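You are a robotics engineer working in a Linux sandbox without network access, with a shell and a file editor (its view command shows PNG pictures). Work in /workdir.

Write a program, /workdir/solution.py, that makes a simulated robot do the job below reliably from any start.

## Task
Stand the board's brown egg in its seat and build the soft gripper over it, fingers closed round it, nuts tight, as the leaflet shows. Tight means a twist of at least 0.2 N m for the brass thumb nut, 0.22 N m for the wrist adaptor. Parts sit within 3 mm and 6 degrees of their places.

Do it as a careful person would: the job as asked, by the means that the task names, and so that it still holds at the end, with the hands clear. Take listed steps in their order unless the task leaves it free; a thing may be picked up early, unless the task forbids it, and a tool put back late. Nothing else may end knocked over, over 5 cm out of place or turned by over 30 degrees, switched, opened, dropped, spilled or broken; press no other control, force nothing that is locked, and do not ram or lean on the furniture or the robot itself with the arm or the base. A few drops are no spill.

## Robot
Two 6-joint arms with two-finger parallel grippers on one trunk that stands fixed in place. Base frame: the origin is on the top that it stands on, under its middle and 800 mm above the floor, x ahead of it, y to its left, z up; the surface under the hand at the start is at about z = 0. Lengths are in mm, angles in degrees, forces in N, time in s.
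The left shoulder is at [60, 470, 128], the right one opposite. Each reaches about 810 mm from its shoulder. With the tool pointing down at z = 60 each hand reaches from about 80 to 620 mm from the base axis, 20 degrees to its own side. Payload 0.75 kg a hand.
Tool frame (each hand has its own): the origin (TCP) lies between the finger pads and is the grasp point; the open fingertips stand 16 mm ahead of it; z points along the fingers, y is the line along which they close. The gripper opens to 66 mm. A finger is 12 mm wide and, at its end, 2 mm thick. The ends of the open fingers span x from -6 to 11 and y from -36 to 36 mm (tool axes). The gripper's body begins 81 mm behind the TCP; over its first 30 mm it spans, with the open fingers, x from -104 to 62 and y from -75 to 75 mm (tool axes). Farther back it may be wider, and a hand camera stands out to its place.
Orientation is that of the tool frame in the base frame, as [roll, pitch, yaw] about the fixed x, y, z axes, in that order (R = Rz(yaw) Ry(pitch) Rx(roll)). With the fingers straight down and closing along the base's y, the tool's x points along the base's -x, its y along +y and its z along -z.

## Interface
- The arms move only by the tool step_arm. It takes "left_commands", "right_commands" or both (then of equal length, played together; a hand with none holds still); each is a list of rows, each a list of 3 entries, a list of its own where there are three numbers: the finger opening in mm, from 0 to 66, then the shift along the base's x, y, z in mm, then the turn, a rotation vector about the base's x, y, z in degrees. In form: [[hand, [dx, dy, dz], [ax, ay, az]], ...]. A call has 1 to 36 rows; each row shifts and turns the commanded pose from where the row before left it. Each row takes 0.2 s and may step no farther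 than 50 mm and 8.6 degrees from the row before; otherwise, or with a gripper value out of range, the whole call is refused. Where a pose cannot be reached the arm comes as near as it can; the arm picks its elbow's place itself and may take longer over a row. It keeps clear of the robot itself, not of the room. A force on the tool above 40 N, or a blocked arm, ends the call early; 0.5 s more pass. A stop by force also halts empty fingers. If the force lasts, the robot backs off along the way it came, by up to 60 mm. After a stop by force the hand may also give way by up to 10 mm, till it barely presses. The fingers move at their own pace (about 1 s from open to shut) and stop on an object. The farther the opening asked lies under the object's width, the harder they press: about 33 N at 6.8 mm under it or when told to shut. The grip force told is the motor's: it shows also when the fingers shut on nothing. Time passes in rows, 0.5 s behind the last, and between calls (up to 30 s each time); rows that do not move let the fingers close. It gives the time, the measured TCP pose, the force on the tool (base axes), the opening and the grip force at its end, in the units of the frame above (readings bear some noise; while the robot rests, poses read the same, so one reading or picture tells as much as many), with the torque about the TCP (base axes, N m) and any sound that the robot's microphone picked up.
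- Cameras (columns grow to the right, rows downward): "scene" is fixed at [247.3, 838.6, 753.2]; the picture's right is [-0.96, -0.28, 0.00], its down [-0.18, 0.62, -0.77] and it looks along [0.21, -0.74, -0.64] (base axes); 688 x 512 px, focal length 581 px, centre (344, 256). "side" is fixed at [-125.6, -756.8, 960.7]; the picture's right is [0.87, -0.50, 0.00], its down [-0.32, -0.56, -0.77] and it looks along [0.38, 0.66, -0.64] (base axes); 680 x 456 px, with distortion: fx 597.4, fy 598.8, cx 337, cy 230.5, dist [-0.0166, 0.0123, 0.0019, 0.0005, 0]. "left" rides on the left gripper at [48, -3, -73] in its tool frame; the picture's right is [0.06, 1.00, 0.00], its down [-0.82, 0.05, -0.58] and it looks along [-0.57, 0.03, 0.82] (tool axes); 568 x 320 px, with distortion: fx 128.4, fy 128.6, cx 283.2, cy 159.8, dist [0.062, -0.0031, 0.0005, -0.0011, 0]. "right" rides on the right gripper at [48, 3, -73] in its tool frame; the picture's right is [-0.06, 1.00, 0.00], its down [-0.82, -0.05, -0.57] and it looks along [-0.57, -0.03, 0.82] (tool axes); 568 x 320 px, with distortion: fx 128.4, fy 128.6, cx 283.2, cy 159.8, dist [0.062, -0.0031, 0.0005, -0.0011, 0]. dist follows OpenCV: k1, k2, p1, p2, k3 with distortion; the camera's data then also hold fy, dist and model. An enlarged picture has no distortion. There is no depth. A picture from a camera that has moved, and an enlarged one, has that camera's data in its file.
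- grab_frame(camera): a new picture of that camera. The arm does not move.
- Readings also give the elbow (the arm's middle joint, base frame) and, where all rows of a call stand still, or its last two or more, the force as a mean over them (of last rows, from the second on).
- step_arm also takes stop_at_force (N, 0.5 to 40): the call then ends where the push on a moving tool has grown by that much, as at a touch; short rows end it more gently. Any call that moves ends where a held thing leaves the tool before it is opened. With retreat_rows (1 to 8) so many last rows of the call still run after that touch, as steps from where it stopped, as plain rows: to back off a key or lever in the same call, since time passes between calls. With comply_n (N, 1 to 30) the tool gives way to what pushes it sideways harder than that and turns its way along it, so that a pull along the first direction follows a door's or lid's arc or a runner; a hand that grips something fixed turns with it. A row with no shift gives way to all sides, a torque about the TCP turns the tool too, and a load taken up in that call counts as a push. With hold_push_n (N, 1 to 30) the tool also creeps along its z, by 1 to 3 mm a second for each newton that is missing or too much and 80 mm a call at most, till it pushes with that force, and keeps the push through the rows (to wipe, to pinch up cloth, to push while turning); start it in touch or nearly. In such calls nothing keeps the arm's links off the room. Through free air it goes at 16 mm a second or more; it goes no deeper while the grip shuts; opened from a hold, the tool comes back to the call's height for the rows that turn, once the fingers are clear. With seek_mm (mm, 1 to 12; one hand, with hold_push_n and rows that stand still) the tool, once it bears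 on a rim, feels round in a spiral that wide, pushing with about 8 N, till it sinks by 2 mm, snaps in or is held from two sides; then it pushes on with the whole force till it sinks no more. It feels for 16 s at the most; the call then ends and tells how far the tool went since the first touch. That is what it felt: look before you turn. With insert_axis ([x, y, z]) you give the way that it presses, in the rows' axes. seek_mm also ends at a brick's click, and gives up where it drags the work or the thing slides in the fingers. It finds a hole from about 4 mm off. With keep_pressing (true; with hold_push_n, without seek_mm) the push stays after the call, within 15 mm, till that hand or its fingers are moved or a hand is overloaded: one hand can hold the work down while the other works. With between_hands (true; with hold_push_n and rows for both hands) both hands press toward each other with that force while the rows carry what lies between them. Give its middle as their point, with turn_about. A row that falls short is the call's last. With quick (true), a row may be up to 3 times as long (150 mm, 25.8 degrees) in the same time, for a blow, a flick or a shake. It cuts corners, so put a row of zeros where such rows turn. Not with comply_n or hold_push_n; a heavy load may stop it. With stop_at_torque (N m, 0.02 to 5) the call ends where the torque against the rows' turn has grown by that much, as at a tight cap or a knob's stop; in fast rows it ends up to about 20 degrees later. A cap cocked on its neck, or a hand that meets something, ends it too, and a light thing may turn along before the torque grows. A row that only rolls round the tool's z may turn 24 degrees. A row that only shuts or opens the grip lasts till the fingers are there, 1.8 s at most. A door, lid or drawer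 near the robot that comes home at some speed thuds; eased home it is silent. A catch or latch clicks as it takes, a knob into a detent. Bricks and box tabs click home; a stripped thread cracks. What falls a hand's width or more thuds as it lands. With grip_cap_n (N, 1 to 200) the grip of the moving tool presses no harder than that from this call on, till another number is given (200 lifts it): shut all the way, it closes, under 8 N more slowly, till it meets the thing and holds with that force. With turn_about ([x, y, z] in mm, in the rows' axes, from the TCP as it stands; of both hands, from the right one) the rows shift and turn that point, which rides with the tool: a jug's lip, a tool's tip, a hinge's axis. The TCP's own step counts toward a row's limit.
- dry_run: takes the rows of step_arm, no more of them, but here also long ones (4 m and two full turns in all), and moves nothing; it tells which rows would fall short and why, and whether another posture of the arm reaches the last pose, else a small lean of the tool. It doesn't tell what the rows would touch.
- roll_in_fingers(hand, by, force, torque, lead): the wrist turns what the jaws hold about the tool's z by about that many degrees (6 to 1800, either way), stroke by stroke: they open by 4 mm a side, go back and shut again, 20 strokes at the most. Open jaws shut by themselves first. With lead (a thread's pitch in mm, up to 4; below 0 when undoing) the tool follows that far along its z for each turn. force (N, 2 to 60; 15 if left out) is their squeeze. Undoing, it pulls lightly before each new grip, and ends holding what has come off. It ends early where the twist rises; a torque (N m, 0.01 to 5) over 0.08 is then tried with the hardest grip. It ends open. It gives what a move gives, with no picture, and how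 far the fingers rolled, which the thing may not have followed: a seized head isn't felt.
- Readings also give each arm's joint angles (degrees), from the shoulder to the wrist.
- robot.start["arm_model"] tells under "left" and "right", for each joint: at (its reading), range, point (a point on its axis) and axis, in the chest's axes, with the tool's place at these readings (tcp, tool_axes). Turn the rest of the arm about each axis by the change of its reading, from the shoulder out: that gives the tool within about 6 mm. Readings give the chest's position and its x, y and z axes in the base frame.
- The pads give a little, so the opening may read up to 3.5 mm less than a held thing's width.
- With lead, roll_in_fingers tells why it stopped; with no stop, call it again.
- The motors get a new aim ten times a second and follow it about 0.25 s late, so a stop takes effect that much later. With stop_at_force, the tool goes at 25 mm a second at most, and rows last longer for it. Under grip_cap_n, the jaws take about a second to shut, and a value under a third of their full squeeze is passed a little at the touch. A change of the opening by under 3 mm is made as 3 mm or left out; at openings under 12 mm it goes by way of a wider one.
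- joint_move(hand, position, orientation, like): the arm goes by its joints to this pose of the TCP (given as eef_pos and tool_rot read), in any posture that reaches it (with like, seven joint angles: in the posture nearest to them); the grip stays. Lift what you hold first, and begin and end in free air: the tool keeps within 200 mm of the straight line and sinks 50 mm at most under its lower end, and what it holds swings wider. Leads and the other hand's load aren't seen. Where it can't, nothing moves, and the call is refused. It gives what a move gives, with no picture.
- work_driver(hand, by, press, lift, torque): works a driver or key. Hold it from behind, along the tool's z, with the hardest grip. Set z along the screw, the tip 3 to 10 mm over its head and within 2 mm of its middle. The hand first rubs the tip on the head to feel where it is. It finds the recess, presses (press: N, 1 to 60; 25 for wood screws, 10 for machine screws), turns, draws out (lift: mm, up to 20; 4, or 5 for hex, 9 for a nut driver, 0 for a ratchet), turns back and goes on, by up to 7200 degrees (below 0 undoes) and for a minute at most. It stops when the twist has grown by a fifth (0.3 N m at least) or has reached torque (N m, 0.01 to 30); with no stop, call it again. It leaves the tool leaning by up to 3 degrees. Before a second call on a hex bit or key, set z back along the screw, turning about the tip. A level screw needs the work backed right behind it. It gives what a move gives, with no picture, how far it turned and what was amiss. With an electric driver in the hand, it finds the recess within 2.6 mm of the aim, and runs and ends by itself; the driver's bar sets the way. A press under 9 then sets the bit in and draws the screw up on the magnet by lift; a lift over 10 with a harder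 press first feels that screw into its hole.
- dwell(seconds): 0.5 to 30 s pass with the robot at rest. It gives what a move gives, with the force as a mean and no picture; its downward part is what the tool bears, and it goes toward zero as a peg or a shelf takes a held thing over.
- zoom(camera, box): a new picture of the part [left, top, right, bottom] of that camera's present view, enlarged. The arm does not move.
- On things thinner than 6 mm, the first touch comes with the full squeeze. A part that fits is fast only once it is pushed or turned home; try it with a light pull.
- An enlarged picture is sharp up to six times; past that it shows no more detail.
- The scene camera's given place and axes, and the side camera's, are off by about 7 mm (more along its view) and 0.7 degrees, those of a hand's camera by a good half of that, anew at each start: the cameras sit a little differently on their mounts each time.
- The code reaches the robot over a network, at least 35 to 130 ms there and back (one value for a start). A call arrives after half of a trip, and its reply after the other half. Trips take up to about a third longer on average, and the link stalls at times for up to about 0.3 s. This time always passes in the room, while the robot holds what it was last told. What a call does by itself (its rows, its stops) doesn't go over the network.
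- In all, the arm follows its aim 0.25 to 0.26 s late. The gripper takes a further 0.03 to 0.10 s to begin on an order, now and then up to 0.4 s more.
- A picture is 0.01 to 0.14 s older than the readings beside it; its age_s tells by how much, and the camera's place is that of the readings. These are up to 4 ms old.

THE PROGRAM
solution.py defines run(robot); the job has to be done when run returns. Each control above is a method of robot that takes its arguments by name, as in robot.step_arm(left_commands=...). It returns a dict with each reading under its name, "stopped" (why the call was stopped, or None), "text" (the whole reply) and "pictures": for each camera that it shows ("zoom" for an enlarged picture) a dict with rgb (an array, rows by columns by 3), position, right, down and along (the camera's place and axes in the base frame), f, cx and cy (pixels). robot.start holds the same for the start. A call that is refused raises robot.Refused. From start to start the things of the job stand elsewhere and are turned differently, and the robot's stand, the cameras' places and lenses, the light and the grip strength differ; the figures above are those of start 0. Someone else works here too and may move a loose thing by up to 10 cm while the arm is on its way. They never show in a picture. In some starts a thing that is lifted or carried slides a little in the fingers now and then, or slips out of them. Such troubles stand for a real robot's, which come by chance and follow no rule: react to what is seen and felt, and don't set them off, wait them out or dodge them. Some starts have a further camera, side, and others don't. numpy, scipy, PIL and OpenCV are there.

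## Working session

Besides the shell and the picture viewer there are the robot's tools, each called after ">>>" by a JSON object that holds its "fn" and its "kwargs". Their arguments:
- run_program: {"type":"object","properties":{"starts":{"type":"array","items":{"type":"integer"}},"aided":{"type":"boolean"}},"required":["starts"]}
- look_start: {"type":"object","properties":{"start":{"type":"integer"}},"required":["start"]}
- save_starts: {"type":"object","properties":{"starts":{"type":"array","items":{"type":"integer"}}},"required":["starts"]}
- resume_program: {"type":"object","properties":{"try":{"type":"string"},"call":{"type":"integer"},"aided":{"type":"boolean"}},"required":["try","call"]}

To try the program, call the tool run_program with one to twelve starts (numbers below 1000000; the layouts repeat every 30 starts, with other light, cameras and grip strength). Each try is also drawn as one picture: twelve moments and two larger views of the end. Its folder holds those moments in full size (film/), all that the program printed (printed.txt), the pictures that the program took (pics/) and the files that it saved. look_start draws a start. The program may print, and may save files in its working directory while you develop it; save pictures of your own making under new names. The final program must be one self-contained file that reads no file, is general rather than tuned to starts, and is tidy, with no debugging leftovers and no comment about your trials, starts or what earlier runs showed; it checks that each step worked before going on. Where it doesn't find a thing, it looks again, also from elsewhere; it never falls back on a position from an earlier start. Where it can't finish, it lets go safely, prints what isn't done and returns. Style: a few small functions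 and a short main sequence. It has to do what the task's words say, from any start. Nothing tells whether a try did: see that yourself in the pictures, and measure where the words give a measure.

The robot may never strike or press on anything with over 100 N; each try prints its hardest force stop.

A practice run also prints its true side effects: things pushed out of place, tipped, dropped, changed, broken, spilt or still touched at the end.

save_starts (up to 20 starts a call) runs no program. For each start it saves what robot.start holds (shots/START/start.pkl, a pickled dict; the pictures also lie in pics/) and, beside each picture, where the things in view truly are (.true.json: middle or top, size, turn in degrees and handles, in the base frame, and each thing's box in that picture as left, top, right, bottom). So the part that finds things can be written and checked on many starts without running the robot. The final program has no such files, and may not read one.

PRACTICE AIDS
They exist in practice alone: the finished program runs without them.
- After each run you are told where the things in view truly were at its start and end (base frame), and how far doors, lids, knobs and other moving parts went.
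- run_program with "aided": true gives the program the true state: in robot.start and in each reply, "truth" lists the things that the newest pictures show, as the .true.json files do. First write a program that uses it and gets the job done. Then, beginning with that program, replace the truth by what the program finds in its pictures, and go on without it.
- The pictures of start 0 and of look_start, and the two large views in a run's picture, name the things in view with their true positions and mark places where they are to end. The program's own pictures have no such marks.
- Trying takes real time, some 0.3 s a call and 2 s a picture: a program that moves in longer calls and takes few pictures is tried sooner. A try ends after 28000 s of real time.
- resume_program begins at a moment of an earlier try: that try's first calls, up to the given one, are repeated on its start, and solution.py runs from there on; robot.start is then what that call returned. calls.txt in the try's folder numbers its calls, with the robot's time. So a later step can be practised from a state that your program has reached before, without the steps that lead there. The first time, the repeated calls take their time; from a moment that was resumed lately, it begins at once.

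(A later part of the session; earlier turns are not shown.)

```bash
cd /workdir; cat src/c_vision.py src/d_belief.py
```

```text
# ------------------------------------------------------------------------------------------------ vision

Marks = namedtuple('Marks', 'points normals weights pixels across gain')
Fit = namedtuple('Fit', 'pose step info score seen')


class View:
    """A picture, with the pose that its camera had and the shapes that stood about."""

    def __init__(self, picture):
        self.rgb, self.dist = picture['rgb'], picture.get('dist')
        self.focal = np.array([picture['f'], picture.get('fy', picture['f'])])
        self.centre = np.array([picture['cx'], picture['cy']]) - .5
        self.size = np.array(self.rgb.shape[1::-1])
        self.image = cv2.GaussianBlur(np.sqrt(self.rgb.astype(np.float32) + 4) * 16, (0, 0), .8)
        u, _, vt = np.linalg.svd(np.array([picture[k] for k in ('right', 'down', 'along')]).T)
        self.told = frame(u @ vt, picture['position'])
        self.pose, self.blockers, self.maps = self.told, [], {}

    def project(self, points):
        """The pixels of points in the camera's frame."""
        flat = points[..., :2] / np.maximum(points[..., 2:], 1e-3)
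        if self.dist is not None:
            k1, k2, p1, p2, k3 = self.dist
            r2, a, b = np.minimum((flat ** 2).sum(-1, keepdims=True), 9), flat[..., :1], flat[..., 1:]
            flat = flat * (1 + k1 * r2 + k2 * r2 ** 2 + k3 * r2 ** 3) + np.concatenate(
                [2 * p1 * a * b + p2 * (r2 + 2 * a * a), p1 * (r2 + 2 * b * b) + 2 * p2 * a * b], -1)
        return flat * self.focal + self.centre

    def pixel(self, points):
        return self.project(move(inv(self.pose), points))

    def ray(self, pixel):
        """The direction in which a pixel of an enlarged picture looks."""
        return self.pose[:3, :3] @ unit(np.r_[(pixel - self.centre) / self.focal, 1])

    def inside(self, pixels, margin=2):
        return ((pixels > margin) & (pixels < self.size - 1 - margin)).all(-1)

    def marks(self, shape, T, owner=None):
        """Where the edges of a shape at pose T would show."""
        eye, local = self.pose[:3, 3], inv(self.pose) @ T
        points, normals, lengths = shape.outline(move(inv(T), eye))
        seen = move(local, points)
        keep = np.flatnonzero(self.inside(self.project(seen)) & (seen[:, 2] > 15))
        for other, body, place in self.blockers:
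            if other is not owner:
                probes = move(inv(place) @ T, points[keep] + .4 * normals[keep])
                origin = move(inv(place), eye)
                keep = keep[~body.hides(probes + .6 * unit(origin - probes), origin)]
        seen, outward = seen[keep], normals[keep] @ local[:3, :3].T
        pixels = self.project(seen)
        tangent = (self.project(seen + .05 * np.cross(outward, unit(seen))) - pixels) / .05
        across = unit(tangent[:, ::-1] * (1, -1))
        gain = ((self.project(seen + .05 * outward) - pixels) / .05 * across).sum(1)
        weights = np.minimum(lengths[keep] * norm(tangent, axis=1), 4) / 4
        return Marks(points[keep], normals[keep], weights, pixels, across * np.sign(gain)[:, None], abs(gain))

    def peaks(self, marks, reach):
        """Offsets and strengths of the four best picture edges across each mark."""
        steps = np.arange(-reach - 1, reach + 1.01, .5)
        grid = marks.pixels[:, None] + steps[:, None] * marks.across[:, None]
        sideways = marks.across[:, None, ::-1] * (-1.5, 1.5)
        profile = sum(cv2.remap(self.image, (grid + k * sideways).astype(np.float32), None, cv2.INTER_LINEAR,
                                borderMode=cv2.BORDER_REPLICATE) for k in (-1, 0, 1)) / 3
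        slope = norm(profile[:, 2:] - profile[:, :-2], axis=2)
        a, b, c = slope[:, :-2], slope[:, 1:-1], slope[:, 2:]
        peak = (b > a) & (b >= c)
        offsets = steps[2:-2] + peak * .25 * (a - c) / np.minimum(a - 2 * b + c, -1e-6)
        strengths = peak * (b * b / (b * b + 49)) ** 1.5
        best = np.argsort(-strengths / (1 + (steps[2:-2] / reach) ** 2), axis=1)[:, :4]
        return np.take_along_axis(offsets, best, 1), np.take_along_axis(strengths, best, 1)

    def edge_maps(self, shrink):
        """The strength of the edges in eight directions, in a shrunken copy of the picture."""
        if shrink not in self.maps:
            image = cv2.resize(self.image, None, fx=1 / shrink, fy=1 / shrink, interpolation=cv2.INTER_AREA)
            gx, gy = (cv2.Sobel(image, -1, *d, scale=1 / 8) for d in ((1, 0), (0, 1)))
            xx, yy, xy = (gx * gx).sum(2), (gy * gy).sum(2), (gx * gy).sum(2)
            maps = []
            for a in np.arange(8, dtype=np.float32) * np.pi / 8:
                power = xx * np.cos(a) ** 2 + yy * np.sin(a) ** 2 + xy * np.sin(2 * a)
                edge = cv2.GaussianBlur((power / (xx + yy + 1e-6)) ** 3 * power / (power + 25), (0, 0), .8)
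                maps.append(edge - .7 * cv2.blur(edge, (11, 11)))
            self.maps[shrink] = np.array(maps)
        return self.maps[shrink]

    def support(self, pixels, across, shrink):
        """The edge strength at these pixels, across these directions."""
        maps = self.edge_maps(shrink)
        u, v = np.moveaxis(((pixels + .5) / shrink).astype(int), -1, 0)
        way = np.round(np.arctan2(across[..., 1], across[..., 0]) / np.pi * 8).astype(int) % 8
        return maps[way, v.clip(0, maps.shape[1] - 1), u.clip(0, maps.shape[2] - 1)] * self.inside(pixels)

    def slide(self, marks, reach):
        """The shift of up to reach pixels that lays the marks on the picture's edges, and how well."""
        shrink = int(np.clip(np.ceil(reach / 12), 1, 4))
        steps = np.arange(-(reach // shrink), reach // shrink + 1) * shrink
        shifts = np.stack(np.meshgrid(steps, steps), -1).reshape(-1, 2)
        few = slice(None, None, len(marks.weights) // 200 + 1)
        weights = marks.weights[few]
        scores = self.support(marks.pixels[few] + shifts[:, None], marks.across[few], shrink) @ weights
        scores *= (1 - .15 * (shifts ** 2).sum(1) / reach ** 2) / weights.sum()
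        return shifts[scores.argmax()], scores.max()


def attraction(offsets, strengths, expected, sigma):
    """How far the nearby edges draw each mark, and how sure it is that there is one."""
    weights = strengths * np.exp(-.5 * ((offsets - expected[:, None]) / sigma) ** 2)
    total = weights.sum(1)
    return (weights * offsets).sum(1) / np.maximum(total, 1e-9) - expected, total / (total + .12)


def sensitivity(marks):
    """Pixels that each mark moves across its edge for a twist of the shape."""
    return np.c_[marks.normals, np.radians(np.cross(marks.points, marks.normals))] * marks.gain[:, None]


def refine(shape, start, doubt, views, owner=None, widths=(4, 2, 1), guess=None, slack=0.01):
    """Fits a shape to the edges in the views. Its pose is start, with the covariance doubt.

    Each view may also be off by a shift of about slack (mm), and may show the outline a little too fat or thin.
    """
    size = 6 + 3 * len(views)
    x, prior = np.zeros(size), np.zeros((size, size))
    x[:6], prior[:6, :6] = 0 if guess is None else guess, np.linalg.inv(doubt + 1e-8 * np.eye(6))
    prior[6:, 6:] = np.linalg.inv(spread(*[(slack, slack, .12)] * len(views)))
    for width in widths:
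        rows = []
        for i, view in enumerate(views):
            marks = view.marks(shape, start @ untwist(x[:6]), owner)
            if len(marks.weights) > 5:
                slope, own = np.zeros((len(marks.weights), size)), slice(6 + 3 * i, 9 + 3 * i)
                slope[:, :6] = sensitivity(marks)
                slope[:, own] = np.c_[marks.across * marks.gain[:, None], marks.gain + 2]
                marks = marks._replace(pixels=marks.pixels + marks.across * (slope[:, own] @ x[own])[:, None])
                rows.append((slope, marks.weights, *view.peaks(marks, int(2.5 * width + 1))))
        if not rows:
            return Fit(start, np.zeros(6), np.zeros((6, 6)), 0, 0)
        slope, weights, offsets, strengths = map(np.concatenate, zip(*rows))
        step = np.zeros(size)
        for k in range(8):
            sigma = width * (1 - .05 * k)
            pull, sure = attraction(offsets, strengths, slope @ step, sigma)
            weighted = slope.T * weights * sure / max(sigma, 1) ** 2
            info = weighted @ slope + prior
            step += np.linalg.solve(info, weighted @ pull - prior @ (x + step)) * (1.5 if 0 < k < 6 else 1)
        x += step
    sure = attraction(offsets, strengths, slope @ step, 1)[1]
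    info = info[:6, :6] - info[:6, 6:] @ np.linalg.solve(info[6:, 6:], info[6:, :6]) - prior[:6, :6]
    return Fit(start @ untwist(x[:6]), x[:6], info, weights @ sure / weights.sum(), weights.sum())


def track(shape, start, doubt, view, owner=None):
    """Fits a shape in one view, searching as widely as the doubt about its pose calls for."""
    marks = view.marks(shape, start, owner)
    if len(marks.weights) < 6:
        return Fit(start, np.zeros(6), np.zeros((6, 6)), 0, 0)
    slope = sensitivity(marks)
    blur = np.sqrt(np.average(((slope @ doubt) * slope).sum(1), weights=marks.weights))
    widths = [w for w in (4, 2.5) if w < 1.5 * blur] + [1.6, 1]
    draws = np.random.default_rng(0).multivariate_normal(np.zeros(6), doubt, 12 * (blur > 4), 'ignore')
    guesses = []
    for guess in np.r_[np.zeros((1, 6)), draws, -draws][:25 * (blur > 2)]:
        marks = view.marks(shape, start @ untwist(guess), owner)
        if len(marks.weights) > 5:
            slope = sensitivity(marks)
            shift, score = view.slide(marks, int(min(3.5 * blur, 60)))
            gain = doubt @ (slope.T * marks.weights)
            guesses.append((score, guess + np.linalg.solve(gain @ slope + np.eye(6), gain @ marks.across @ shift)))
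    guesses = [None] + [guess for _, guess in sorted(guesses, key=lambda g: -g[0])[:3]]
    fits = [refine(shape, start, doubt, [view], owner, widths, guess) for guess in guesses]
    return max(fits, key=lambda fit: fit.score - .003 * surprise(fit, doubt))


def surprise(fit, doubt):
    return fit.step @ np.linalg.solve(doubt + 1e-6 * np.eye(6), fit.step)


# ------------------------------------------------------------------------------------------------ belief

class Thing:
    """Something rigid, placed in the frame of its parent, or in the base frame."""

    def __init__(self, shape, local, parent=None):
        self.shape, self.local, self.parent, self.span = shape, local, parent, slice(0)

    def world(self):
        return self.local if self.parent is None else self.parent.world() @ self.local

    def slope(self):
        return np.eye(6)

    def nudge(self, step):
        self.local = self.local @ untwist(step)


class Belief:
    """A Kalman filter over the errors of all things, arms and cameras."""

    def __init__(self):
        self.nodes, self.cov = [], np.zeros((0, 0))

    def reset(self, node, doubt):
        """Takes a node in, or forgets what was learnt about its errors."""
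        if node not in self.nodes:
            self.nodes.append(node)
            node.span = slice(len(self.cov), len(self.cov) + len(doubt))
            self.cov = np.pad(self.cov, (0, len(doubt)))
        self.cov[node.span] = self.cov[:, node.span] = 0
        return self.loosen(node, doubt)

    def loosen(self, node, doubt):
        self.cov[node.span, node.span] += doubt
        return node

    def slope(self, thing, other):
        """How the pose of a thing, seen from another, depends on all the errors."""
        slope, back = np.zeros((6, len(self.cov))), inv(thing.world())
        for node, sign in ((thing, 1), (other, -1)):
            while node is not None:
                slope[:, node.span] += sign * adjoint(back @ node.world()) @ node.slope()
                node = node.parent
        return slope

    def doubt(self, thing, other):
        slope = self.slope(thing, other)
        return slope @ self.cov @ slope.T

    def learn(self, thing, camera, fit):
        """Takes in a fit that started from the present belief. No fit counts as exact."""
        slope, doubt = self.slope(thing, camera), self.doubt(thing, camera)
        floor = np.linalg.inv(np.eye(6) + fit.info @ loose(thing.shape.middle, .1, 12 / thing.shape.radius))
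        pull = floor @ (fit.info @ fit.step + np.linalg.solve(doubt + 1e-8 * np.eye(6), fit.step))
        gain = self.cov @ slope.T @ np.linalg.inv(np.eye(6) + floor @ fit.info @ doubt)
        self.cov = self.cov - gain @ floor @ fit.info @ slope @ self.cov
        self.cov = (self.cov + self.cov.T) / 2
        for node in self.nodes:
            node.nudge(gain[node.span] @ pull)

    def adopt(self, thing, parent):
        """From now on the thing moves with this parent."""
        slope = self.slope(thing, parent)
        rows = slope @ self.cov
        self.cov[thing.span], self.cov[:, thing.span] = rows, rows.T
        self.cov[thing.span, thing.span] = rows @ slope.T
        thing.local, thing.parent = inv(np.eye(4) if parent is None else parent.world()) @ thing.world(), parent


def loose(where, shift, turn):
    """The covariance of a pose that may shift, and may turn about a point or in a frame."""
    carry = adjoint(where if np.ndim(where) == 2 else pose(at=where))
    return carry @ spread(np.broadcast_to(shift, 3), np.broadcast_to(turn, 3)) @ carry.T
```

```bash
cd /workdir; cat src/e_arm.py src/f_space.py
```

```text
# -------------------------------------------------------------------------------------------------- arms

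UPPER_ARM, FOREARM, WRIST, BEND = 305.9, 300.0, 199.8, 11.31
LOW, HIGH = np.array([-100, -95, 33, -168, 14, -168]), np.array([100, 66, 165, 168, 121, 168])
FRICTION = np.array([.22, .55, .45, .12, .15, .22])
STIFFNESS = np.array([.8, 2, 1.4, .5, .5, .3])
PLAY = np.array([.05, .06, .1, .12, .12, .15])
WIDEST = 66
HAND = Shape().block(rect(-22, 26, -76, 76), -100, -76).block(rect(-112, -30, -22, 22), -135, -90)
HAND = HAND.block(rect(24, 62, -10, 10), -100, -75).block(rect(-32, 32, -32, 32), -225, -100).done()
LINK = Shape().block(rect(-34, 34, -34, 34), -25, 320).done()


def spin(axis, degrees):
    """Like about(), for the y or z axis, and quicker."""
    i, j = (2, 0) if axis is Y else (0, 1)
    T = np.tile(np.eye(4), np.shape(degrees) + (1, 1))
    T[..., i, i] = T[..., j, j] = np.cos(np.radians(degrees))
    T[..., j, i] = np.sin(np.radians(degrees))
    T[..., i, j] = -T[..., j, i]
    return T


def links(base, side, q):
    """The frames of upper arm, forearm and tool at the joint angles q."""
    q1, q2, q3, q4, q5, q6 = np.moveaxis(q, -1, 0)
    upper = base @ spin(Z, side * q1) @ spin(Y, q2 + BEND)
    fore = upper @ along(Z, UPPER_ARM) @ spin(Y, q3 - BEND)
    wrist = fore @ along(Z, FOREARM) @ spin(Z, side * q4) @ spin(Y, q5) @ spin(Z, side * q6)
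    return upper, fore, wrist @ along(Z, WRIST)


def joint_angles(base, side, tool):
    """The joint angles for a pose of the tool, with the elbow up and the wrist bent forward."""
    tool = inv(base) @ tool
    x, y, z = np.moveaxis(move(tool, -WRIST * Z), -1, 0)
    cos = (x * x + y * y + z * z - UPPER_ARM ** 2 - FOREARM ** 2) / (2 * UPPER_ARM * FOREARM)
    elbow = np.arccos(np.clip(cos, -1, 1))
    lean = np.arctan2(np.hypot(x, y), z) - np.arctan2(FOREARM * np.sin(elbow), UPPER_ARM + FOREARM * np.cos(elbow))
    waist, lean, elbow = np.degrees([np.arctan2(y, x), lean, elbow])
    R = spin(Y, -lean - elbow) @ spin(Z, -waist) @ tool
    roll, pitch, turn = np.degrees([np.arctan2(R[..., 1, 2], R[..., 0, 2]), np.arccos(R[..., 2, 2].clip(-1, 1)),
                                    np.arctan2(R[..., 2, 1], -R[..., 2, 0])])
    return np.stack([side * waist, lean - BEND, elbow + BEND, side * roll, pitch, side * turn], -1)


def steps_between(a, b):
    """The shifts and turns, in the base's axes, that lead from the poses a to the poses b."""
    return np.concatenate([b[..., :3, 3] - a[..., :3, 3], twist(b @ inv(a))[..., 3:]], -1)


def leeway(q):
    """How far the joints are from the ends of their useful range."""
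    return np.minimum(q - LOW, HIGH - q).min(-1)


@lru_cache(64)
def hand_spheres(opening):
    """Spheres that cover the hand, as x, y, z and radius in the tool frame."""
    finger = [(x, y, z, 0) for z in (15.5, 11, 6, 0, -7, -15) for y in (.1 * (15.5 - z), 2 + .44 * (15.5 - z))
              for x in np.linspace(-.8 - .36 * (15.5 - z), 9 + .22 * (15.5 - z), 3 + (z < 8) + (z < -3))]
    finger += [(x, y, z, r) for y, z, r, xs in ((12, -24, 9, (-8, 1, 11)), (16, -37, 11, (-12, 1, 13)),
                                                (20, -52, 16, (-14, 1, 16)), (22, -68, 18, (-7, 9))) for x in xs]
    fingers = [(x, side * (y + opening / 2), z, r) for x, y, z, r in finger for side in (1, -1)]
    rail = [(x, y, -89, 17) for x in (-8, 12) for y in np.linspace(-64, 64, 7)]
    cameras = [(52, 0, -85, 16), (32, 0, -95, 14), (-86, 0, -113, 32), (-50, 0, -106, 22)]
    return np.array(fingers + rail + cameras + [(0, 0, z, 40) for z in (-128, -165, -200)])


class Arm:
    """One arm: its motors' angles, and the errors that tell where its tool truly is."""

    def __init__(self, robot, name):
        self.robot, self.name, self.side = robot, name, 1 if name == 'right' else -1
        chest = frame(np.array(robot.start['chest axes']).T, robot.start['chest position'])
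        self.shoulder = pose(at=move(chest, np.array(robot.start['arm_model'][name]['point'][1])))
        self.errors = np.zeros(18)  # the shoulder's twist, the joints' offsets, the joints' passing play
        self.parent, self.span, self.load = None, slice(0), None
        self.travel, self.opening, self.q = 0, WIDEST, np.zeros(6)
        self.read(robot.start)

    def read(self, reply):
        axes = Rotation.from_euler('xyz', reply[self.name + '_tool_rot'], degrees=True).as_matrix()
        self.reading = frame(axes, reply[self.name + '_eef_pos'])
        before, self.q = self.q, joint_angles(self.shoulder, self.side, self.reading)
        self.travel += abs(self.q - before).sum()
        self.width = float(np.clip(reply[self.name + '_grip_width'], 0, WIDEST))
        self.force = np.array(reply[self.name + '_wrist_force'])
        self.torque = np.array(reply[self.name + '_wrist_torque'])
        wrists = self.tool(self.q + .01 * np.eye(7, 6, -1)) @ along(Z, -WRIST)
        torques = steps_between(wrists[0], wrists[1:]) / .01 @ np.r_[np.degrees(self.force) / 1000, self.torque]
        self.lag = np.clip(-torques / STIFFNESS + .3 * np.tanh((self.q - before) / .3) * FRICTION, -FRICTION, FRICTION)

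    def frames(self, q, errors=None):
        errors = self.errors if errors is None else errors
        return links(self.shoulder @ untwist(errors[..., :6]), self.side, q + errors[..., 6:12] + errors[..., 12:])

    def tool(self, q):
        return self.frames(q)[2]

    def joints(self, tool):
        base = self.shoulder @ untwist(self.errors[:6])
        return joint_angles(base, self.side, tool) - self.errors[6:12] - self.errors[12:]

    def world(self):
        return self.tool(self.q)

    def slope(self):
        return twist(inv(self.world()) @ self.frames(self.q, self.errors + .01 * np.eye(18))[2]).T / .01

    def nudge(self, step):
        self.errors = self.errors + step

    def bodies(self):
        upper, fore, tool = self.frames(self.q)
        return [(jaws_shape(round(self.width)), tool), (HAND, tool), (LINK, fore), (LINK, upper)]

    def spheres(self, q, opening, extra=np.zeros((0, 4))):
        """Centres and radii of spheres that cover the arm at each of the joint angles q."""
        _, fore, tool = self.frames(q)
        hand = np.r_[hand_spheres(round(opening)), extra]
        centres = np.concatenate([move(tool, hand[:, :3]), move(fore, np.outer(range(0, 300, 50), Z))], -2)
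        return centres, np.r_[hand[:, 3], [42] * 6]

    def play(self, steps, rest=0, **options):
        """Runs rows of shift and turn. Tells why they were stopped, if they were."""
        rows = [[self.opening, step[:3].tolist(), step[3:].tolist()] for step in np.r_[steps, np.zeros((rest, 6))]]
        reply = self.robot.step_arm(**{self.name + '_commands': rows}, **options)
        self.read(reply)
        return reply['stopped']

    def send(self, path, rest=0, **options):
        """Runs through the joint angles of a path, a row each, and pushes each joint through its friction."""
        for part in np.array_split(path, len(path) // 30 + 1):
            lags = [self.lag]
            for step in np.diff(np.r_[[self.q], part], axis=0):
                lags.append(np.clip(lags[-1] + step * FRICTION / .15, -FRICTION, FRICTION))
            aims = links(self.shoulder, self.side, np.r_[[self.q], part] + lags)[2]
            stopped = self.play(steps_between(aims[:-1], aims[1:]), rest, **options)
            if stopped:
                return stopped
        return None

    def error(self, held, goal):
        return twist(inv(goal) @ self.world() @ held)

    def correct(self, held, goal, tolerance, **options):
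        """One small step that brings a frame held by the tool near its goal, in spite of friction and scatter."""
        rng, probes = np.random.default_rng(0), self.tool(self.q + .01 * np.eye(6))
        error = self.error(held, goal) / tolerance
        effect = (twist(inv(goal) @ probes @ held) / tolerance - error) / .01
        forward = steps_between(self.world(), probes) / .01
        best, scatter = -error @ np.linalg.solve(effect, forward), rng.normal(size=(32, 1, 6))
        longest = max(3, norm(best[:3]))
        lags = (self.lag + .3 * FRICTION * rng.normal(size=scatter.shape)).clip(-FRICTION, FRICTION)
        for size in (1.5, .7, .3):
            steps = best + size * rng.normal(size=(200, 6)) * (1, 1, 1, .2, .2, .2)
            steps[::2, 3:] = 0
            steps *= np.minimum(1, longest / norm(steps[:, :3], axis=1))[:, None]
            sizes = norm(steps.reshape(-1, 2, 3), axis=2)
            sizes = np.minimum(.8 * sizes, (.35, .27) + sizes * (.12, 0)).repeat(3, 1)
            pushes = (steps + sizes * scatter) @ np.linalg.inv(forward)
            moves = pushes + .8 * (lags - (lags + pushes).clip(-FRICTION, FRICTION))
            best = steps[np.hypot(.8, norm(error + moves @ effect, axis=2)).mean(0).argmin()]
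        return self.play(best[None], **options)

    def paced(self, waypoints, speed):
        """Joint angles through the waypoints, a row apart at this speed, starting and ending softly."""
        waypoints = np.r_[[self.q], np.reshape(waypoints, (-1, 6))]
        fine = np.concatenate([np.linspace(a, b, 12, endpoint=False) for a, b in zip(waypoints, waypoints[1:])]
                              + [waypoints[-1:]])
        tools = self.tool(fine)
        steps = twist(inv(tools[:-1]) @ tools[1:])
        rows = np.max([norm(steps[:, :3], axis=1) / (.2 * speed), norm(steps[:, 3:], axis=1) / min(7, speed / 12),
                       abs(np.diff(fine, axis=0)).max(1) / 12], axis=0)
        rows = np.r_[0, np.cumsum(rows + 1e-9)]
        count = int(np.ceil(rows[-1]))
        pace = np.r_[.4, np.ones(count - 1), .6] if count > 2 else np.ones(count)
        marks = np.cumsum(pace) / pace.sum() * rows[-1]
        return np.stack([np.interp(marks, rows, column) for column in fine.T], 1)

    def line(self, goal):
        """Joint angles along a straight way of the tool."""
        here = self.world()
        return self.joints(here @ untwist(np.outer(np.linspace(.2, 1, 5), twist(inv(here) @ goal))))


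# ------------------------------------------------------------------------------------------- free space

FAR = 25.0
FOAM = rect(-125, 275, -315, 400)
SURROUNDINGS = Shape().block(rect(-900, 900, -1200, 1200), -200, -23).block(FOAM, -30, -8)
SURROUNDINGS = SURROUNDINGS.block(rect(-250, 300, 420, 1000), -30, 70).block(rect(420, 800, -500, 700), -30, 300)
SURROUNDINGS = SURROUNDINGS.block(rect(-150, 300, -900, -420), -30, 30).done()
TRUNK = Shape().rod(55, 0, 70).rod(35, 70, 700).rod(110, 0, 90, at=(60, 470)).rod(110, 0, 90, at=(60, -470)).done()


class Obstacles:
    """The convex solids of some placed shapes."""

    def __init__(self, bodies):
        self.solids = []
        for shape, T in bodies:
            for corners, faces in zip(shape.corners, shape.faces):
                corners = move(T, corners)
                self.solids.append((corners.min(0) - FAR, corners.max(0) + FAR, (faces @ inv(T)).astype('f')))

    def clearance(self, centres, radii):
        """The least gap of each set of spheres, up to FAR."""
        order = np.argsort((centres[..., 2] - radii).ravel())
        points, radii = centres.reshape(-1, 3)[order].astype('f'), np.resize(radii, order.shape)[order].astype('f')
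        (x, y, z), gaps = points.T.copy(), np.full(len(points), FAR)
        bottoms = z - radii
        for low, high, planes in self.solids:
            k = np.searchsorted(bottoms, high[2])
            near = np.flatnonzero((abs(x[:k] - (low[0] + high[0]) / 2) < (high[0] - low[0]) / 2 + radii[:k])
                                  & (abs(y[:k] - (low[1] + high[1]) / 2) < (high[1] - low[1]) / 2 + radii[:k]))
            if len(near):
                depth = (planes[:, :3] @ points[near].T + planes[:, 3:]).max(0)
                gaps[near] = np.minimum(gaps[near], depth - radii[near])
        gaps[order] = gaps.copy()
        return gaps.reshape(centres.shape[:-1]).min(-1, initial=FAR)


def effort(a, b):
    """About the seconds that an arm needs between two sets of joint angles."""
    return norm((a - b) / (25, 30, 40, 45, 40, 45), axis=-1)


def find_route(arm, goal, clearance, margin=18):
    """Waypoints to the goal that keep clear by the margin, or by what the two ends allow."""
    ends = np.array([arm.q, goal])
    tools, spare = arm.tool(ends), np.minimum(clearance(ends), margin) - 1.5

    def free(a, b):
        q = np.linspace(a, b, int(effort(a, b) * 16) + 3)
        away = norm(arm.tool(q)[:, None, :3, 3] - tools[:, :3, 3], axis=-1)
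        return (clearance(q) >= np.minimum((spare + .2 * away).min(1), margin)).all()

    if free(*ends):
        return ends[1:]
    rng = np.random.default_rng(0)
    raised = arm.joints(np.r_[combine(along(Z, [40, 90, 160]), tools), combine(tools, along(Z, [-40, -90]))])
    for count in (60, 240):
        between = ends[0] + rng.uniform(-.1, 1.1, (count, 6)) * (ends[1] - ends[0])
        nodes = np.r_[raised, between + rng.normal((0, -12, -5, 0, 0, 0), (10, 14, 16, 15, 15, 15), (count, 6))]
        nodes = nodes[leeway(nodes) > 0]
        nodes = np.r_[ends, nodes[clearance(nodes) > margin]]
        costs, checked = effort(nodes[:, None], nodes) + .3, set()
        while len(checked) < 3 * count:
            total, before = dijkstra(costs, indices=1, return_predecessors=True)
            if np.isinf(total[0]):
                break
            path = [0]
            while path[-1] != 1:
                path.append(before[path[-1]])
            for edge in zip(path, path[1:]):
                if edge not in checked and not free(*nodes[list(edge)]):
                    costs[edge] = costs[edge[::-1]] = np.inf
                checked.add(edge)
            if np.isfinite(costs[path[:-1], path[1:]]).all():
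                return nodes[path[1:]]
    raise Setback(f'the {arm.name} arm has no free way')
```

```bash
cd /workdir; cat src/g_cell.py; cat dev/hooks.py dev/r_survey.py dev/truth.py dev/mont.py dev/v1.py
```

```text
# -------------------------------------------------------------------------------------------- work cell

BOARD_TOP = 23
PARKED = np.array([-8, -30, 95, 0, 95, 0.])
GAZE = pose((0, -6, 0), (48, 0, -73))


class Camera(Thing):
    """A camera, fixed in the room or riding on an arm."""

    def __init__(self, robot, name, arm=None):
        self.name, self.first = name, View(robot.start['pictures'][name])
        super().__init__(None, self.first.told if arm is None else inv(arm.reading) @ self.first.told, arm)
        self.mounts = [self.local]

    def box(self, centre, radius):
        """The part of the picture that shows a ball, at most six times enlarged."""
        size, middle = self.first.size, move(inv(self.world()), centre)
        pixels = self.first.project(middle + radius * np.r_[np.eye(3), -np.eye(3)])
        half = size / 2 * np.clip((np.ptp(pixels, axis=0) / size).max(), 1 / 6, 1)
        middle = np.clip((pixels.min(0) + pixels.max(0)) / 2, half, size - half)
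        return np.r_[middle - half, middle + half].round(1).tolist()


class Cell:
    """The robot with all that it knows of the things about it. It can look and move."""

    def __init__(self, robot):
        self.robot, self.belief, self.parts = robot, Belief(), []
        self.arms = [Arm(robot, name) for name in ('left', 'right')]
        self.fixed = [Camera(robot, name) for name in robot.start['pictures'] if name not in ('left', 'right')]
        for camera in self.fixed:
            self.belief.reset(camera, spread([8, 8, 12], [.8] * 3))
        for arm in self.arms:
            self.belief.reset(arm, spread([4] * 3, [.4, .4, .1], [.8, .8, .8, 2.5, 2.5, 2.5], PLAY))
            arm.camera = self.belief.reset(Camera(robot, arm.name, arm), spread([3.5] * 3, [.3] * 3))
            arm.jaws = self.belief.reset(Thing(None, np.eye(4), arm), np.zeros((6, 6)))
        self.board = Thing(BOARD, np.eye(4))
        self.stand, self.station = Thing(STAND, np.eye(4), self.board), Thing(STATION, np.eye(4), self.board)

    def things(self):
        return [self.board, self.stand] + self.parts

    def other(self, arm):
        return self.arms[arm is self.arms[0]]

    def stamp(self, view, camera):
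        """Gives a view the present beliefs about its camera and about what may block it."""
        view.camera, view.pose = camera, camera.world()
        view.blockers = [(thing, thing.shape, thing.world()) for thing in self.things()]
        for arm in self.arms:
            view.blockers += [(arm.jaws, *body) for body in arm.bodies()[:1 if arm is camera.parent else 4]]
        return view

    def snap(self, camera, centre=None, radius=None):
        """A new picture: the whole of it, or a ball enlarged."""
        if centre is None:
            view = View(self.robot.grab_frame(camera=camera.name)['pictures'][camera.name])
        else:
            view = View(self.robot.zoom(camera=camera.name, box=camera.box(centre, radius))['pictures']['zoom'])
        arm = camera.parent
        if arm is not None:
            camera.mounts.append(inv(arm.reading) @ view.told)
            mount = camera.mounts[0] @ untwist(np.median(twist(inv(camera.mounts[0]) @ camera.mounts), 0))
            arm.q = joint_angles(arm.shoulder, arm.side, view.told @ inv(mount))
            kept, play = np.exp(-arm.travel / 25), slice(arm.span.stop - 6, arm.span.stop)
            arm.errors[12:], arm.travel = arm.errors[12:] * kept, 0
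            self.belief.cov[play] *= kept
            self.belief.cov[:, play] *= kept
            self.belief.cov[play, play] += spread(PLAY) * (1 - kept ** 2)
        return self.stamp(view, camera)

    def observe(self, thing, view, least=.5):
        """Looks for a thing where it is believed to be. Tells whether it was there, and learns from it."""
        camera = self.stamp(view, view.camera).camera
        if thing.shape is STATION:
            view.blockers = view.blockers[2:]
        doubt = self.belief.doubt(thing, camera)
        fit = track(thing.shape, thing.world(), doubt, view, thing)
        good = fit.score > least and fit.seen > 8 and surprise(fit, doubt) < 40
        if good:
            self.belief.learn(thing, camera, fit)
            self.stamp(view, camera)
        return good

    def clearance(self, arm, opening=None, without=(), bodies=()):
        """A function that tells the free room of the arm and its load at given joint angles."""
        placed = [(t.shape, t.world()) for t in self.things() if t not in without and t is not arm.load]
        obstacles = Obstacles([*placed, *bodies, (SURROUNDINGS, self.board.world()), (TRUNK, pose())])
        load = np.zeros((0, 4))
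        if arm.load is not None:
            load = np.pad(move(arm.load.local, arm.load.shape.points), ((0, 0), (0, 1)))
        return lambda q: obstacles.clearance(*arm.spheres(q, arm.width if opening is None else opening, load))

    def go(self, arm, goal, speed=200):
        """Takes the arm round all obstacles to these joint angles, with the other arm out of the way."""
        if goal is not PARKED:
            self.go(self.other(arm), PARKED)
        for _ in range(3):
            if norm(arm.error(pose(), arm.tool(goal)) / np.repeat((16, 4), 3)) < 1:
                return
            route = find_route(arm, goal, self.clearance(arm, bodies=self.other(arm).bodies()))
            if arm.send(arm.paced(route, speed), rest=1):
                break
        raise Setback(f'the {arm.name} arm did not get through')

    def delay(self, arm, q):
        """About the seconds that it takes to get there."""
        return effort(arm.q, q) + effort(self.other(arm).q, PARKED)

    def viewpoints(self, arm, target, distance, tilts):
        """Free joint angles from which the hand's camera sees a point."""
        looks = combine(spin(Z, np.arange(0, 360, 30)), spin(Y, 180. - np.array(tilts)))
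        looks = combine(looks, spin(Z, np.arange(0, 360, 45)))
        q = arm.joints(pose(at=target) @ looks @ along(Z, -distance) @ inv(GAZE))
        q = q[leeway(q) > 2]
        return q[self.clearance(arm)(q) > 15]

    def hidden(self, points, eye, without=()):
        """Which of the points the things hide from an eye."""
        return np.any([t.shape.hides(move(inv(t.world()), points), move(inv(t.world()), eye))
                       for t in self.things() if t not in without], 0)

    def look(self, arm, centre, radius):
        """An enlarged picture from a hand's camera, whose place a whole picture has shown."""
        self.bearings(self.snap(arm.camera))
        return self.snap(arm.camera, centre, radius)

    def examine(self, centre, radius, earlier=(), without=(), arms=None):
        """A close picture of a ball, from another side than the earlier ones."""
        options, probes = [], centre + min(radius / 2, 8) * np.c_[arc(1, step=60), np.full(7, .5)]
        for arm in arms or self.arms:
            for q in self.viewpoints(arm, centre, 150 + 1.2 * radius, (10, 28, 45)):
                eye = (arm.tool(q) @ GAZE)[:3, 3]
                apart = min([50] + [angle(eye - centre, view.pose[:3, 3] - centre) for view in earlier])
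                options.append((self.delay(arm, q) - apart / 6 - min(leeway(q), 15) / 8, arm, q, eye))
        options = sorted(options, key=lambda option: option[0])
        if not options:
            raise Setback('no camera gets near enough')
        costs = []
        for cost, _, _, eye in options:
            if cost > min(costs, default=np.inf):
                break
            costs.append(cost + 25 * self.hidden(probes, eye, without).mean())
        _, arm, q, _ = options[np.argmin(costs)]
        self.go(arm, q)
        return self.look(arm, centre, radius)

    def find_station(self):
        """Finds board and stand in the first pictures, and the cameras' errors with them."""
        xs, ys, yaws = np.arange(200, 520, 6), np.arange(-330, 330, 6), np.arange(-12, 13, 3)
        places = np.stack(np.meshgrid(xs, ys, BOARD_TOP, indexing='ij'), -1)
        edges, votes = STATION.edges[::6], []
        edges = edges[edges[:, 8] >= 0]
        for turn in spin(Z, yaws):
            points, tangents = places + move(turn, edges[:, :3]), move(turn, edges[:, 3:6])
            votes.append(0)
            for view in [camera.first for camera in self.fixed]:
                pixels = view.pixel(points)
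                across = (view.pixel(points + tangents) - pixels)[..., ::-1] * (1, -1)
                votes[-1] += cv2.dilate(view.support(pixels, across, 3).mean(-1), np.ones((5, 5)))
        k, i, j = np.unravel_index(np.argmax([cv2.blur(v, (5, 5)) for v in votes]), np.shape(votes))
        self.board.local = pose(yaws[k] * Z, places[i, j, 0])
        self.belief.reset(self.board, spread(15, 15, .1, .02, .02, 2))
        self.belief.reset(self.stand, spread(1.5, 1.5, .1, .05, .05, .8))
        self.belief.reset(self.station, np.zeros((6, 6)))
        for camera in self.fixed:
            self.observe(self.station, self.stamp(camera.first, camera), .6)
        for arm in self.arms:
            self.bearings(self.stamp(arm.camera.first, arm.camera))

    def bearings(self, view):
        """Learns from a whole picture of a hand's camera where that camera is."""
        arm = view.camera.parent
        if arm.load is None:
            arm.jaws.shape = jaws_shape(round(arm.width, 1))
            self.observe(arm.jaws, view, .7)
        return self.observe(self.station, view, .66)

    def survey(self, spots):
        """Pictures from the hands' cameras that show each spot from two sides, as far as that can be."""
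        views, options = [], []
        targets = np.unique((spots / (140, 170, 1000)).round(), axis=0) * (140, 170, 0) + BOARD_TOP * Z
        for arm in self.arms:
            for q in np.vstack([self.viewpoints(arm, target, 380, (10, 30)) for target in targets]):
                eye = arm.tool(q) @ GAZE
                x, y, z = move(inv(eye), spots).T
                shown = (abs(x) < .3 * z) & (abs(y) < .7 * z) & (z < 480)
                shown[shown] = ~self.hidden(spots[shown], eye[:3, 3], self.parts)
                options.append((arm, q, shown[:, None] * unit(eye[:3, 3] - spots)))
        rays, needs = np.array([option[2] for option in options]), np.ones((len(options), len(spots)))
        while len(views) < 12:
            gains = (needs * rays.any(2)).sum(1)
            best = np.argmax(gains / [6 + self.delay(arm, q) for arm, q, _ in options])
            if gains[best] < .015 * len(spots):
                break
            arm, q, shown = options[best]
            self.go(arm, q)
            views.append(self.look(arm, move(arm.tool(q) @ GAZE, 380 * Z), 150))
            self.observe(self.station, views[-1], .66)
            views[-1].on_board = inv(self.board.world()) @ views[-1].pose
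            needs = np.where(shown.any(1), np.where(angle(rays, shown) > 20, needs - .6, needs * .2), needs).clip(0)
        for view in views:
            view.pose = self.board.world() @ view.on_board
            view.blockers = [(t, t.shape, t.world()) for t in self.things()] + view.blockers[len(self.things()):]
        return views


# ---- development aids
import pickle, os, time as _time
def overlay(view, items, scale=1, colour=(0,255,0)):
    im = cv2.resize(view.rgb, None, fx=scale, fy=scale, interpolation=cv2.INTER_CUBIC)
    for k,(shape, T, owner) in enumerate(items):
        uv = np.round((view.marks(shape, T, owner).pixels + .5) * scale - .5).astype(int)
        im[uv[:,1].clip(0,im.shape[0]-1), uv[:,0].clip(0,im.shape[1]-1)] = colour[k] if isinstance(colour,list) else colour
    return im
class Fake:
    def __init__(s, start): s.start = start
import sys, io
_G = globals()
class _P(pickle.Pickler):
    def persistent_id(s, o):
        if isinstance(o, Shape):
            for k, v in _G.items():
                if v is o and k.isupper(): return k
        if type(o).__name__ == 'Kind':
            return 'KIND:' + o.name
        if o is _G.get('_ROBOT', 0): return 'ROBOT'
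class _U(pickle.Unpickler):
    def persistent_load(s, k):
        if k.startswith('KIND:'): return [v for v in _G.values() if type(v).__name__ == 'Kind' and v.name == k[5:]][0]
        return _G.get('_ROBOT') if k == 'ROBOT' else _G[k]
    def find_class(s, m, n):
        if m == 'SOL': return _G[n]
        return super().find_class(m, n)
def _vget(s):
    d = dict(s.__dict__); d['image'] = None; d['maps'] = {}; d['rgb'] = cv2.imencode('.png', s.rgb)[1]; return d
def _vset(s, d):
    s.__dict__.update(d); s.rgb = cv2.imdecode(s.rgb, 1); s.image = cv2.GaussianBlur(np.sqrt(s.rgb.astype(np.float32) + 4) * 16, (0, 0), .8)
View.__getstate__, View.__setstate__ = _vget, _vset
import types
_M = sys.modules['SOL'] = types.ModuleType('SOL')
for _k, _v in list(_G.items()):
    if isinstance(_v, type) and _v.__module__ in (View.__module__, 'SOL') and not _k.startswith('_'):
        setattr(_M, _k, _v)
for _v in list(vars(_M).values()):
    if isinstance(_v, type): _v.__module__ = 'SOL'
def save(obj, name):
    with open(name, 'wb') as f: _P(f).dump(obj)
def load(name):
    with open(name, 'rb') as f: return _U(f).load()
np.set_printoptions(suppress=True, linewidth=190, precision=1)
_LOG = []
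def log(*a):
    if not _LOG: _LOG.append(open('log.txt', 'a'))
    print(*a, file=_LOG[0], flush=True)
class Spy:
    """Counts calls and keeps the last reply."""
    def __init__(s, robot, n=0): s.r, s.n, s.start, s.Refused, s.last, s.time = robot, n, robot.start, robot.Refused, None, 0
    def __getattr__(s, k):
        def call(**kw):
            r = getattr(s.r, k)(**kw); s.n += 1; s.last = r; s.time = r.get('time', s.time)
            return r
        return call
_send = Arm.send
def _spied_send(s, path, *a, **k):
    q0 = s.q.copy(); r = _send(s, path, *a, **k); goal = np.reshape(path, (-1, 6))[-1]
    if r or abs(goal - s.q).max() > 2.5 or _G.get('VERBOSE'):
        log('   send', s.robot.n, s.name, len(np.reshape(path, (-1, 6))), 'rows from', q0, 'to', goal, 'miss', s.q - goal, 'F', s.force, r, s.robot.last['text'][:400].replace('\n', ' | ') if abs(goal - s.q).max() > 5 else '')
    return r
Arm.send = _spied_send
sys.path.insert(0, '/workdir/dev')
from truth import truth
def run(robot):
    robot = _G['_ROBOT'] = Spy(robot)
    s = int(os.getcwd().split('start')[-1])
    c = Cell(robot); c.find_station()
    spots = np.stack(np.meshgrid(np.arange(-290, 220, 30), np.arange(-360, 340, 30), 5), -1).reshape(-1, 3)
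    for a in c.arms: c.go(a, PARKED)
    views = c.survey(move(c.board.world(), spots))
    log(len(views), 'cpu', _time.process_time(), robot.time, [a.errors for a in c.arms], twist(c.board.world()))
    save((c, views), 'survey.pkl')
    o, th = truth(s); R = {'egg seat': 23, 'test egg': 29, 'gripper palm': 85, 'seal ring': 10, 'air manifold': 52, 'brass thumb nut': 15, 'wrist adaptor': 30, 'inlet coupling': 15}
    th = sorted([t for t in th if t['name'] in R], key=lambda t: t['centre'][1]); out = []
    for t in th:
        p = move(c.board.world(), np.array(t['centre']) - o - 23 * Z); vs = []
        try:
            for k in range(2): vs.append(c.examine(p, R[t['name']] + 20, vs)); vs[-1].on_board = inv(c.board.world()) @ vs[-1].pose
        except Setback as e: log(t['name'], e)
        out.append((t, vs))
    log('cpu', _time.process_time(), robot.time)
    save((c, out), 'close.pkl')
import json,glob
import numpy as np
PARTS=['egg seat','test egg','gripper palm','bellows finger','seal ring','air manifold','brass thumb nut','wrist adaptor','inlet coupling','trial stand']
def truth(s):
    th={}
    for f in glob.glob(f'/workdir/shots/{s%30}/pics/*.true.json'):
        for t in json.load(open(f))['things']: th[t['name'],tuple(t['centre'])]=t
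    th=list(th.values())
    st=[t for t in th if t['name']=='trial stand']
    if st: o=np.array([st[0]['centre'][0]-16,st[0]['centre'][1],0.])
    else:
        f=[t['centre'] for t in th if t['name']=='bellows finger']; o=np.array([f[0][0]-97,np.mean(f,0)[1]+200,0.])
    return np.round(o/10)*10,th
import sys,pickle
from PIL import Image, ImageDraw
import numpy as np
def mont(ims,cols,out='/workdir/pics/m.png',scale=1,labels=None):
    ims=[Image.fromarray(np.asarray(i)) for i in ims]
    w=int(max(i.width for i in ims)*scale); h=int(max(i.height for i in ims)*scale)
    W=Image.new('RGB',(w*cols,h*((len(ims)+cols-1)//cols)))
    for k,im in enumerate(ims):
        im=im.resize((int(im.width*scale),int(im.height*scale)),Image.LANCZOS)
        ImageDraw.Draw(im).text((3,3),str(labels[k] if labels else k),fill=(255,0,0))
        W.paste(im,((k%cols)*w,(k//cols)*h))
    W.save(out)
if __name__=='__main__':
    D=pickle.load(open(sys.argv[1],'rb'))['shots']; idx=eval(sys.argv[2])
    mont([D[i]['rgb'] for i in idx],int(sys.argv[3]),scale=float(sys.argv[4]) if len(sys.argv)>4 else 1,labels=[f"{i} {D[i]['tag']}" for i in idx])
from sol import *
exec(open('hooks.py').read())
from mont import mont
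c,views=load(sys.argv[1]+'/survey.pkl')
mont([overlay(v,[(STATION,c.board.world(),None)]) if 0 else v.rgb for v in views],3,scale=.9)
```

View /workdir/runs/021_start29/film.png

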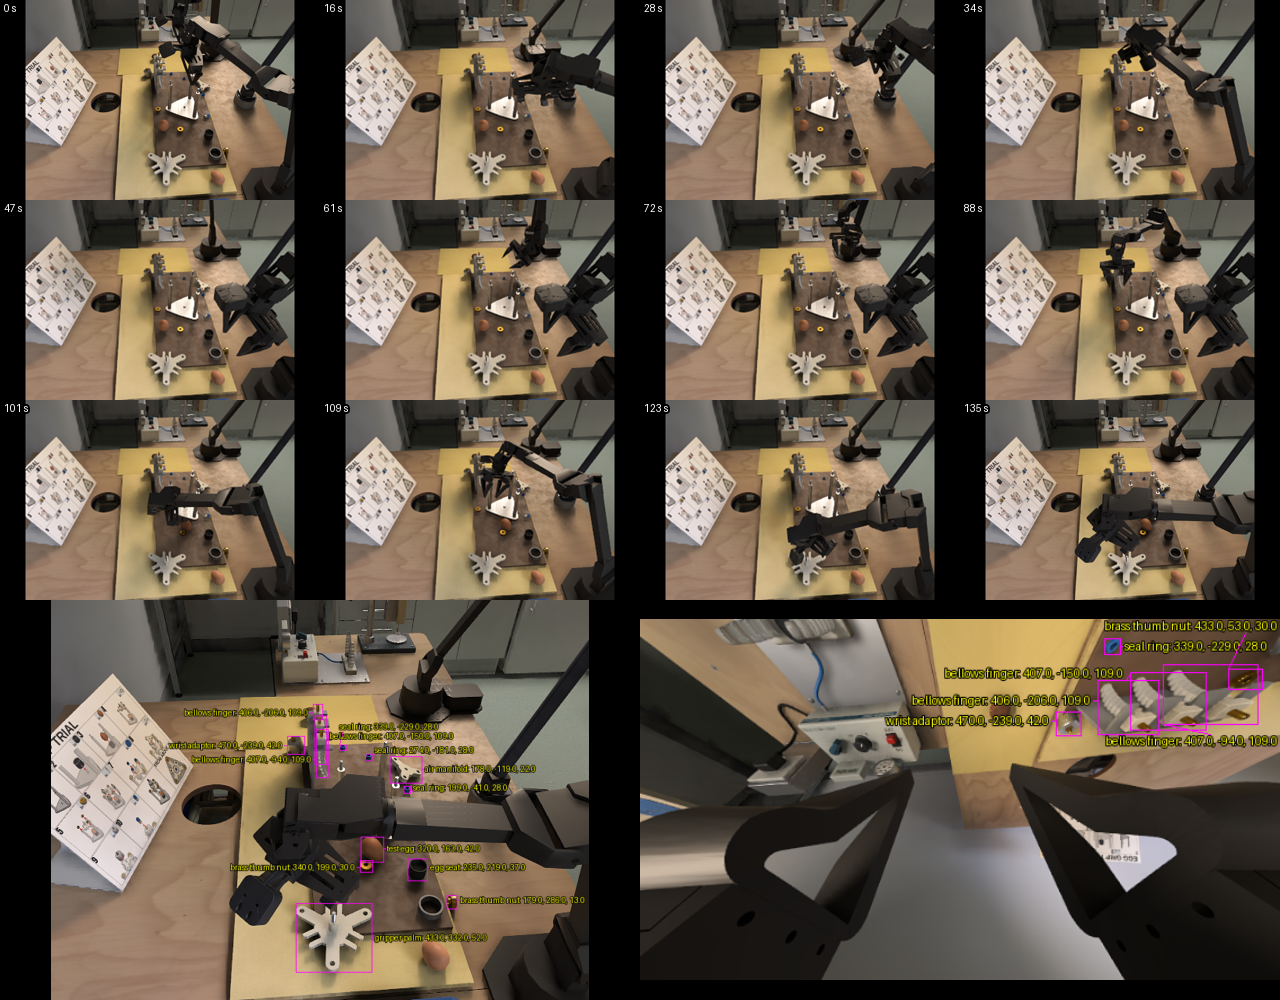

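```bash
cd /workdir; ls runs/021_start29 runs/021_start29/film; cat runs/021_start29/log.txt | cut -c1-300; ls pics start0 start0/pics; cat runs/021_start29/calls.txt | head -20
```

```text
runs/021_start29:
calls.txt
close.pkl
film
film.png
log.txt
pics
printed.txt
solution.py
survey.pkl

runs/021_start29/film:
00_0s.png
01_16s.png
02_28s.png
03_34s.png
04_47s.png
05_61s.png
06_72s.png
07_88s.png
08_101s.png
09_109s.png
10_123s.png
11_135s.png
   send 30 left 16 rows from [ 24.4   7.2  82.3  33.1  76.5 111.4] to [ -8. -30.  95.   0.  95.   0.] miss [ 1.6  0.6 -2.7  0.   3.3  0.4] F [ 3.  -2.   4.2] None 
10 cpu 8.277012864 47.4 [array([-2.8, -0.7,  0.6,  0.2,  0.5, -0. ,  0.2, -0.3, -0.2, -0.2, -1.4,  2.7,  0. , -0. , -0. ,  0. , -0. , -0. ]), array([ 1.1, -1. ,  0.9,  0.2, -0.1, -0. , -0.5,  0.4, -0.2,  1.2,  0.1, -4.5, -0. , -0. ,  0. ,  0. ,  0. , -0. ])] [312.8  49.   23.   -0.   -0.   -0.2]
   send 55 right 15 rows from [  57.    13.1   85.2   16.8   93.9 -119.3] to [ 50.6 -29.9 139.5  34.3  44.2 -55.5] miss [ 1.5 -1.1 -0.7 -3.5  0.6  3.6] F [3.  4.6 1.6] None 
   send 65 right 38 rows from [ 74.7  28.   67.3   1.4  92.5 -86.5] to [ 49.4  44.9  38.9   5.8  82.7 128. ] miss [ 0.   0.3 -1.2 -1.7  2.8  0.6] F [-7.9 -8.5 -1.7] None 
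   send 68 right 23 rows from [ 49.5  45.5  37.2   4.   86.  128.7] to [ -8. -30.  95.   0.  95.   0.] miss [-0.6  2.  -4.4  1.8  4.5 -0.6] F [4.  1.4 4.7] None 
cpu 10.667589856 135.0
pics:
leaf.png
m.png
m2.png
sheet.png
sheet1.png

start0:
pics

start0/pics:
000_left.json
000_left.png
000_right.json
000_right.png
000_scene.json
000_scene.png
000_side.json
000_side.png
1 8.2 s step_arm
2 11.2 s step_arm
3 15.6 s step_arm
4 15.7 s grab_frame
5 16.3 s zoom
6 19.4 s step_arm
7 19.5 s grab_frame
8 19.9 s zoom
9 23.0 s step_arm
10 23.1 s grab_frame
11 23.2 s zoom
12 25.7 s step_arm
13 25.8 s grab_frame
14 25.9 s zoom
15 28.0 s step_arm
16 28.1 s grab_frame
17 28.2 s zoom
18 32.1 s step_arm
19 32.2 s grab_frame
20 32.4 s zoom
```

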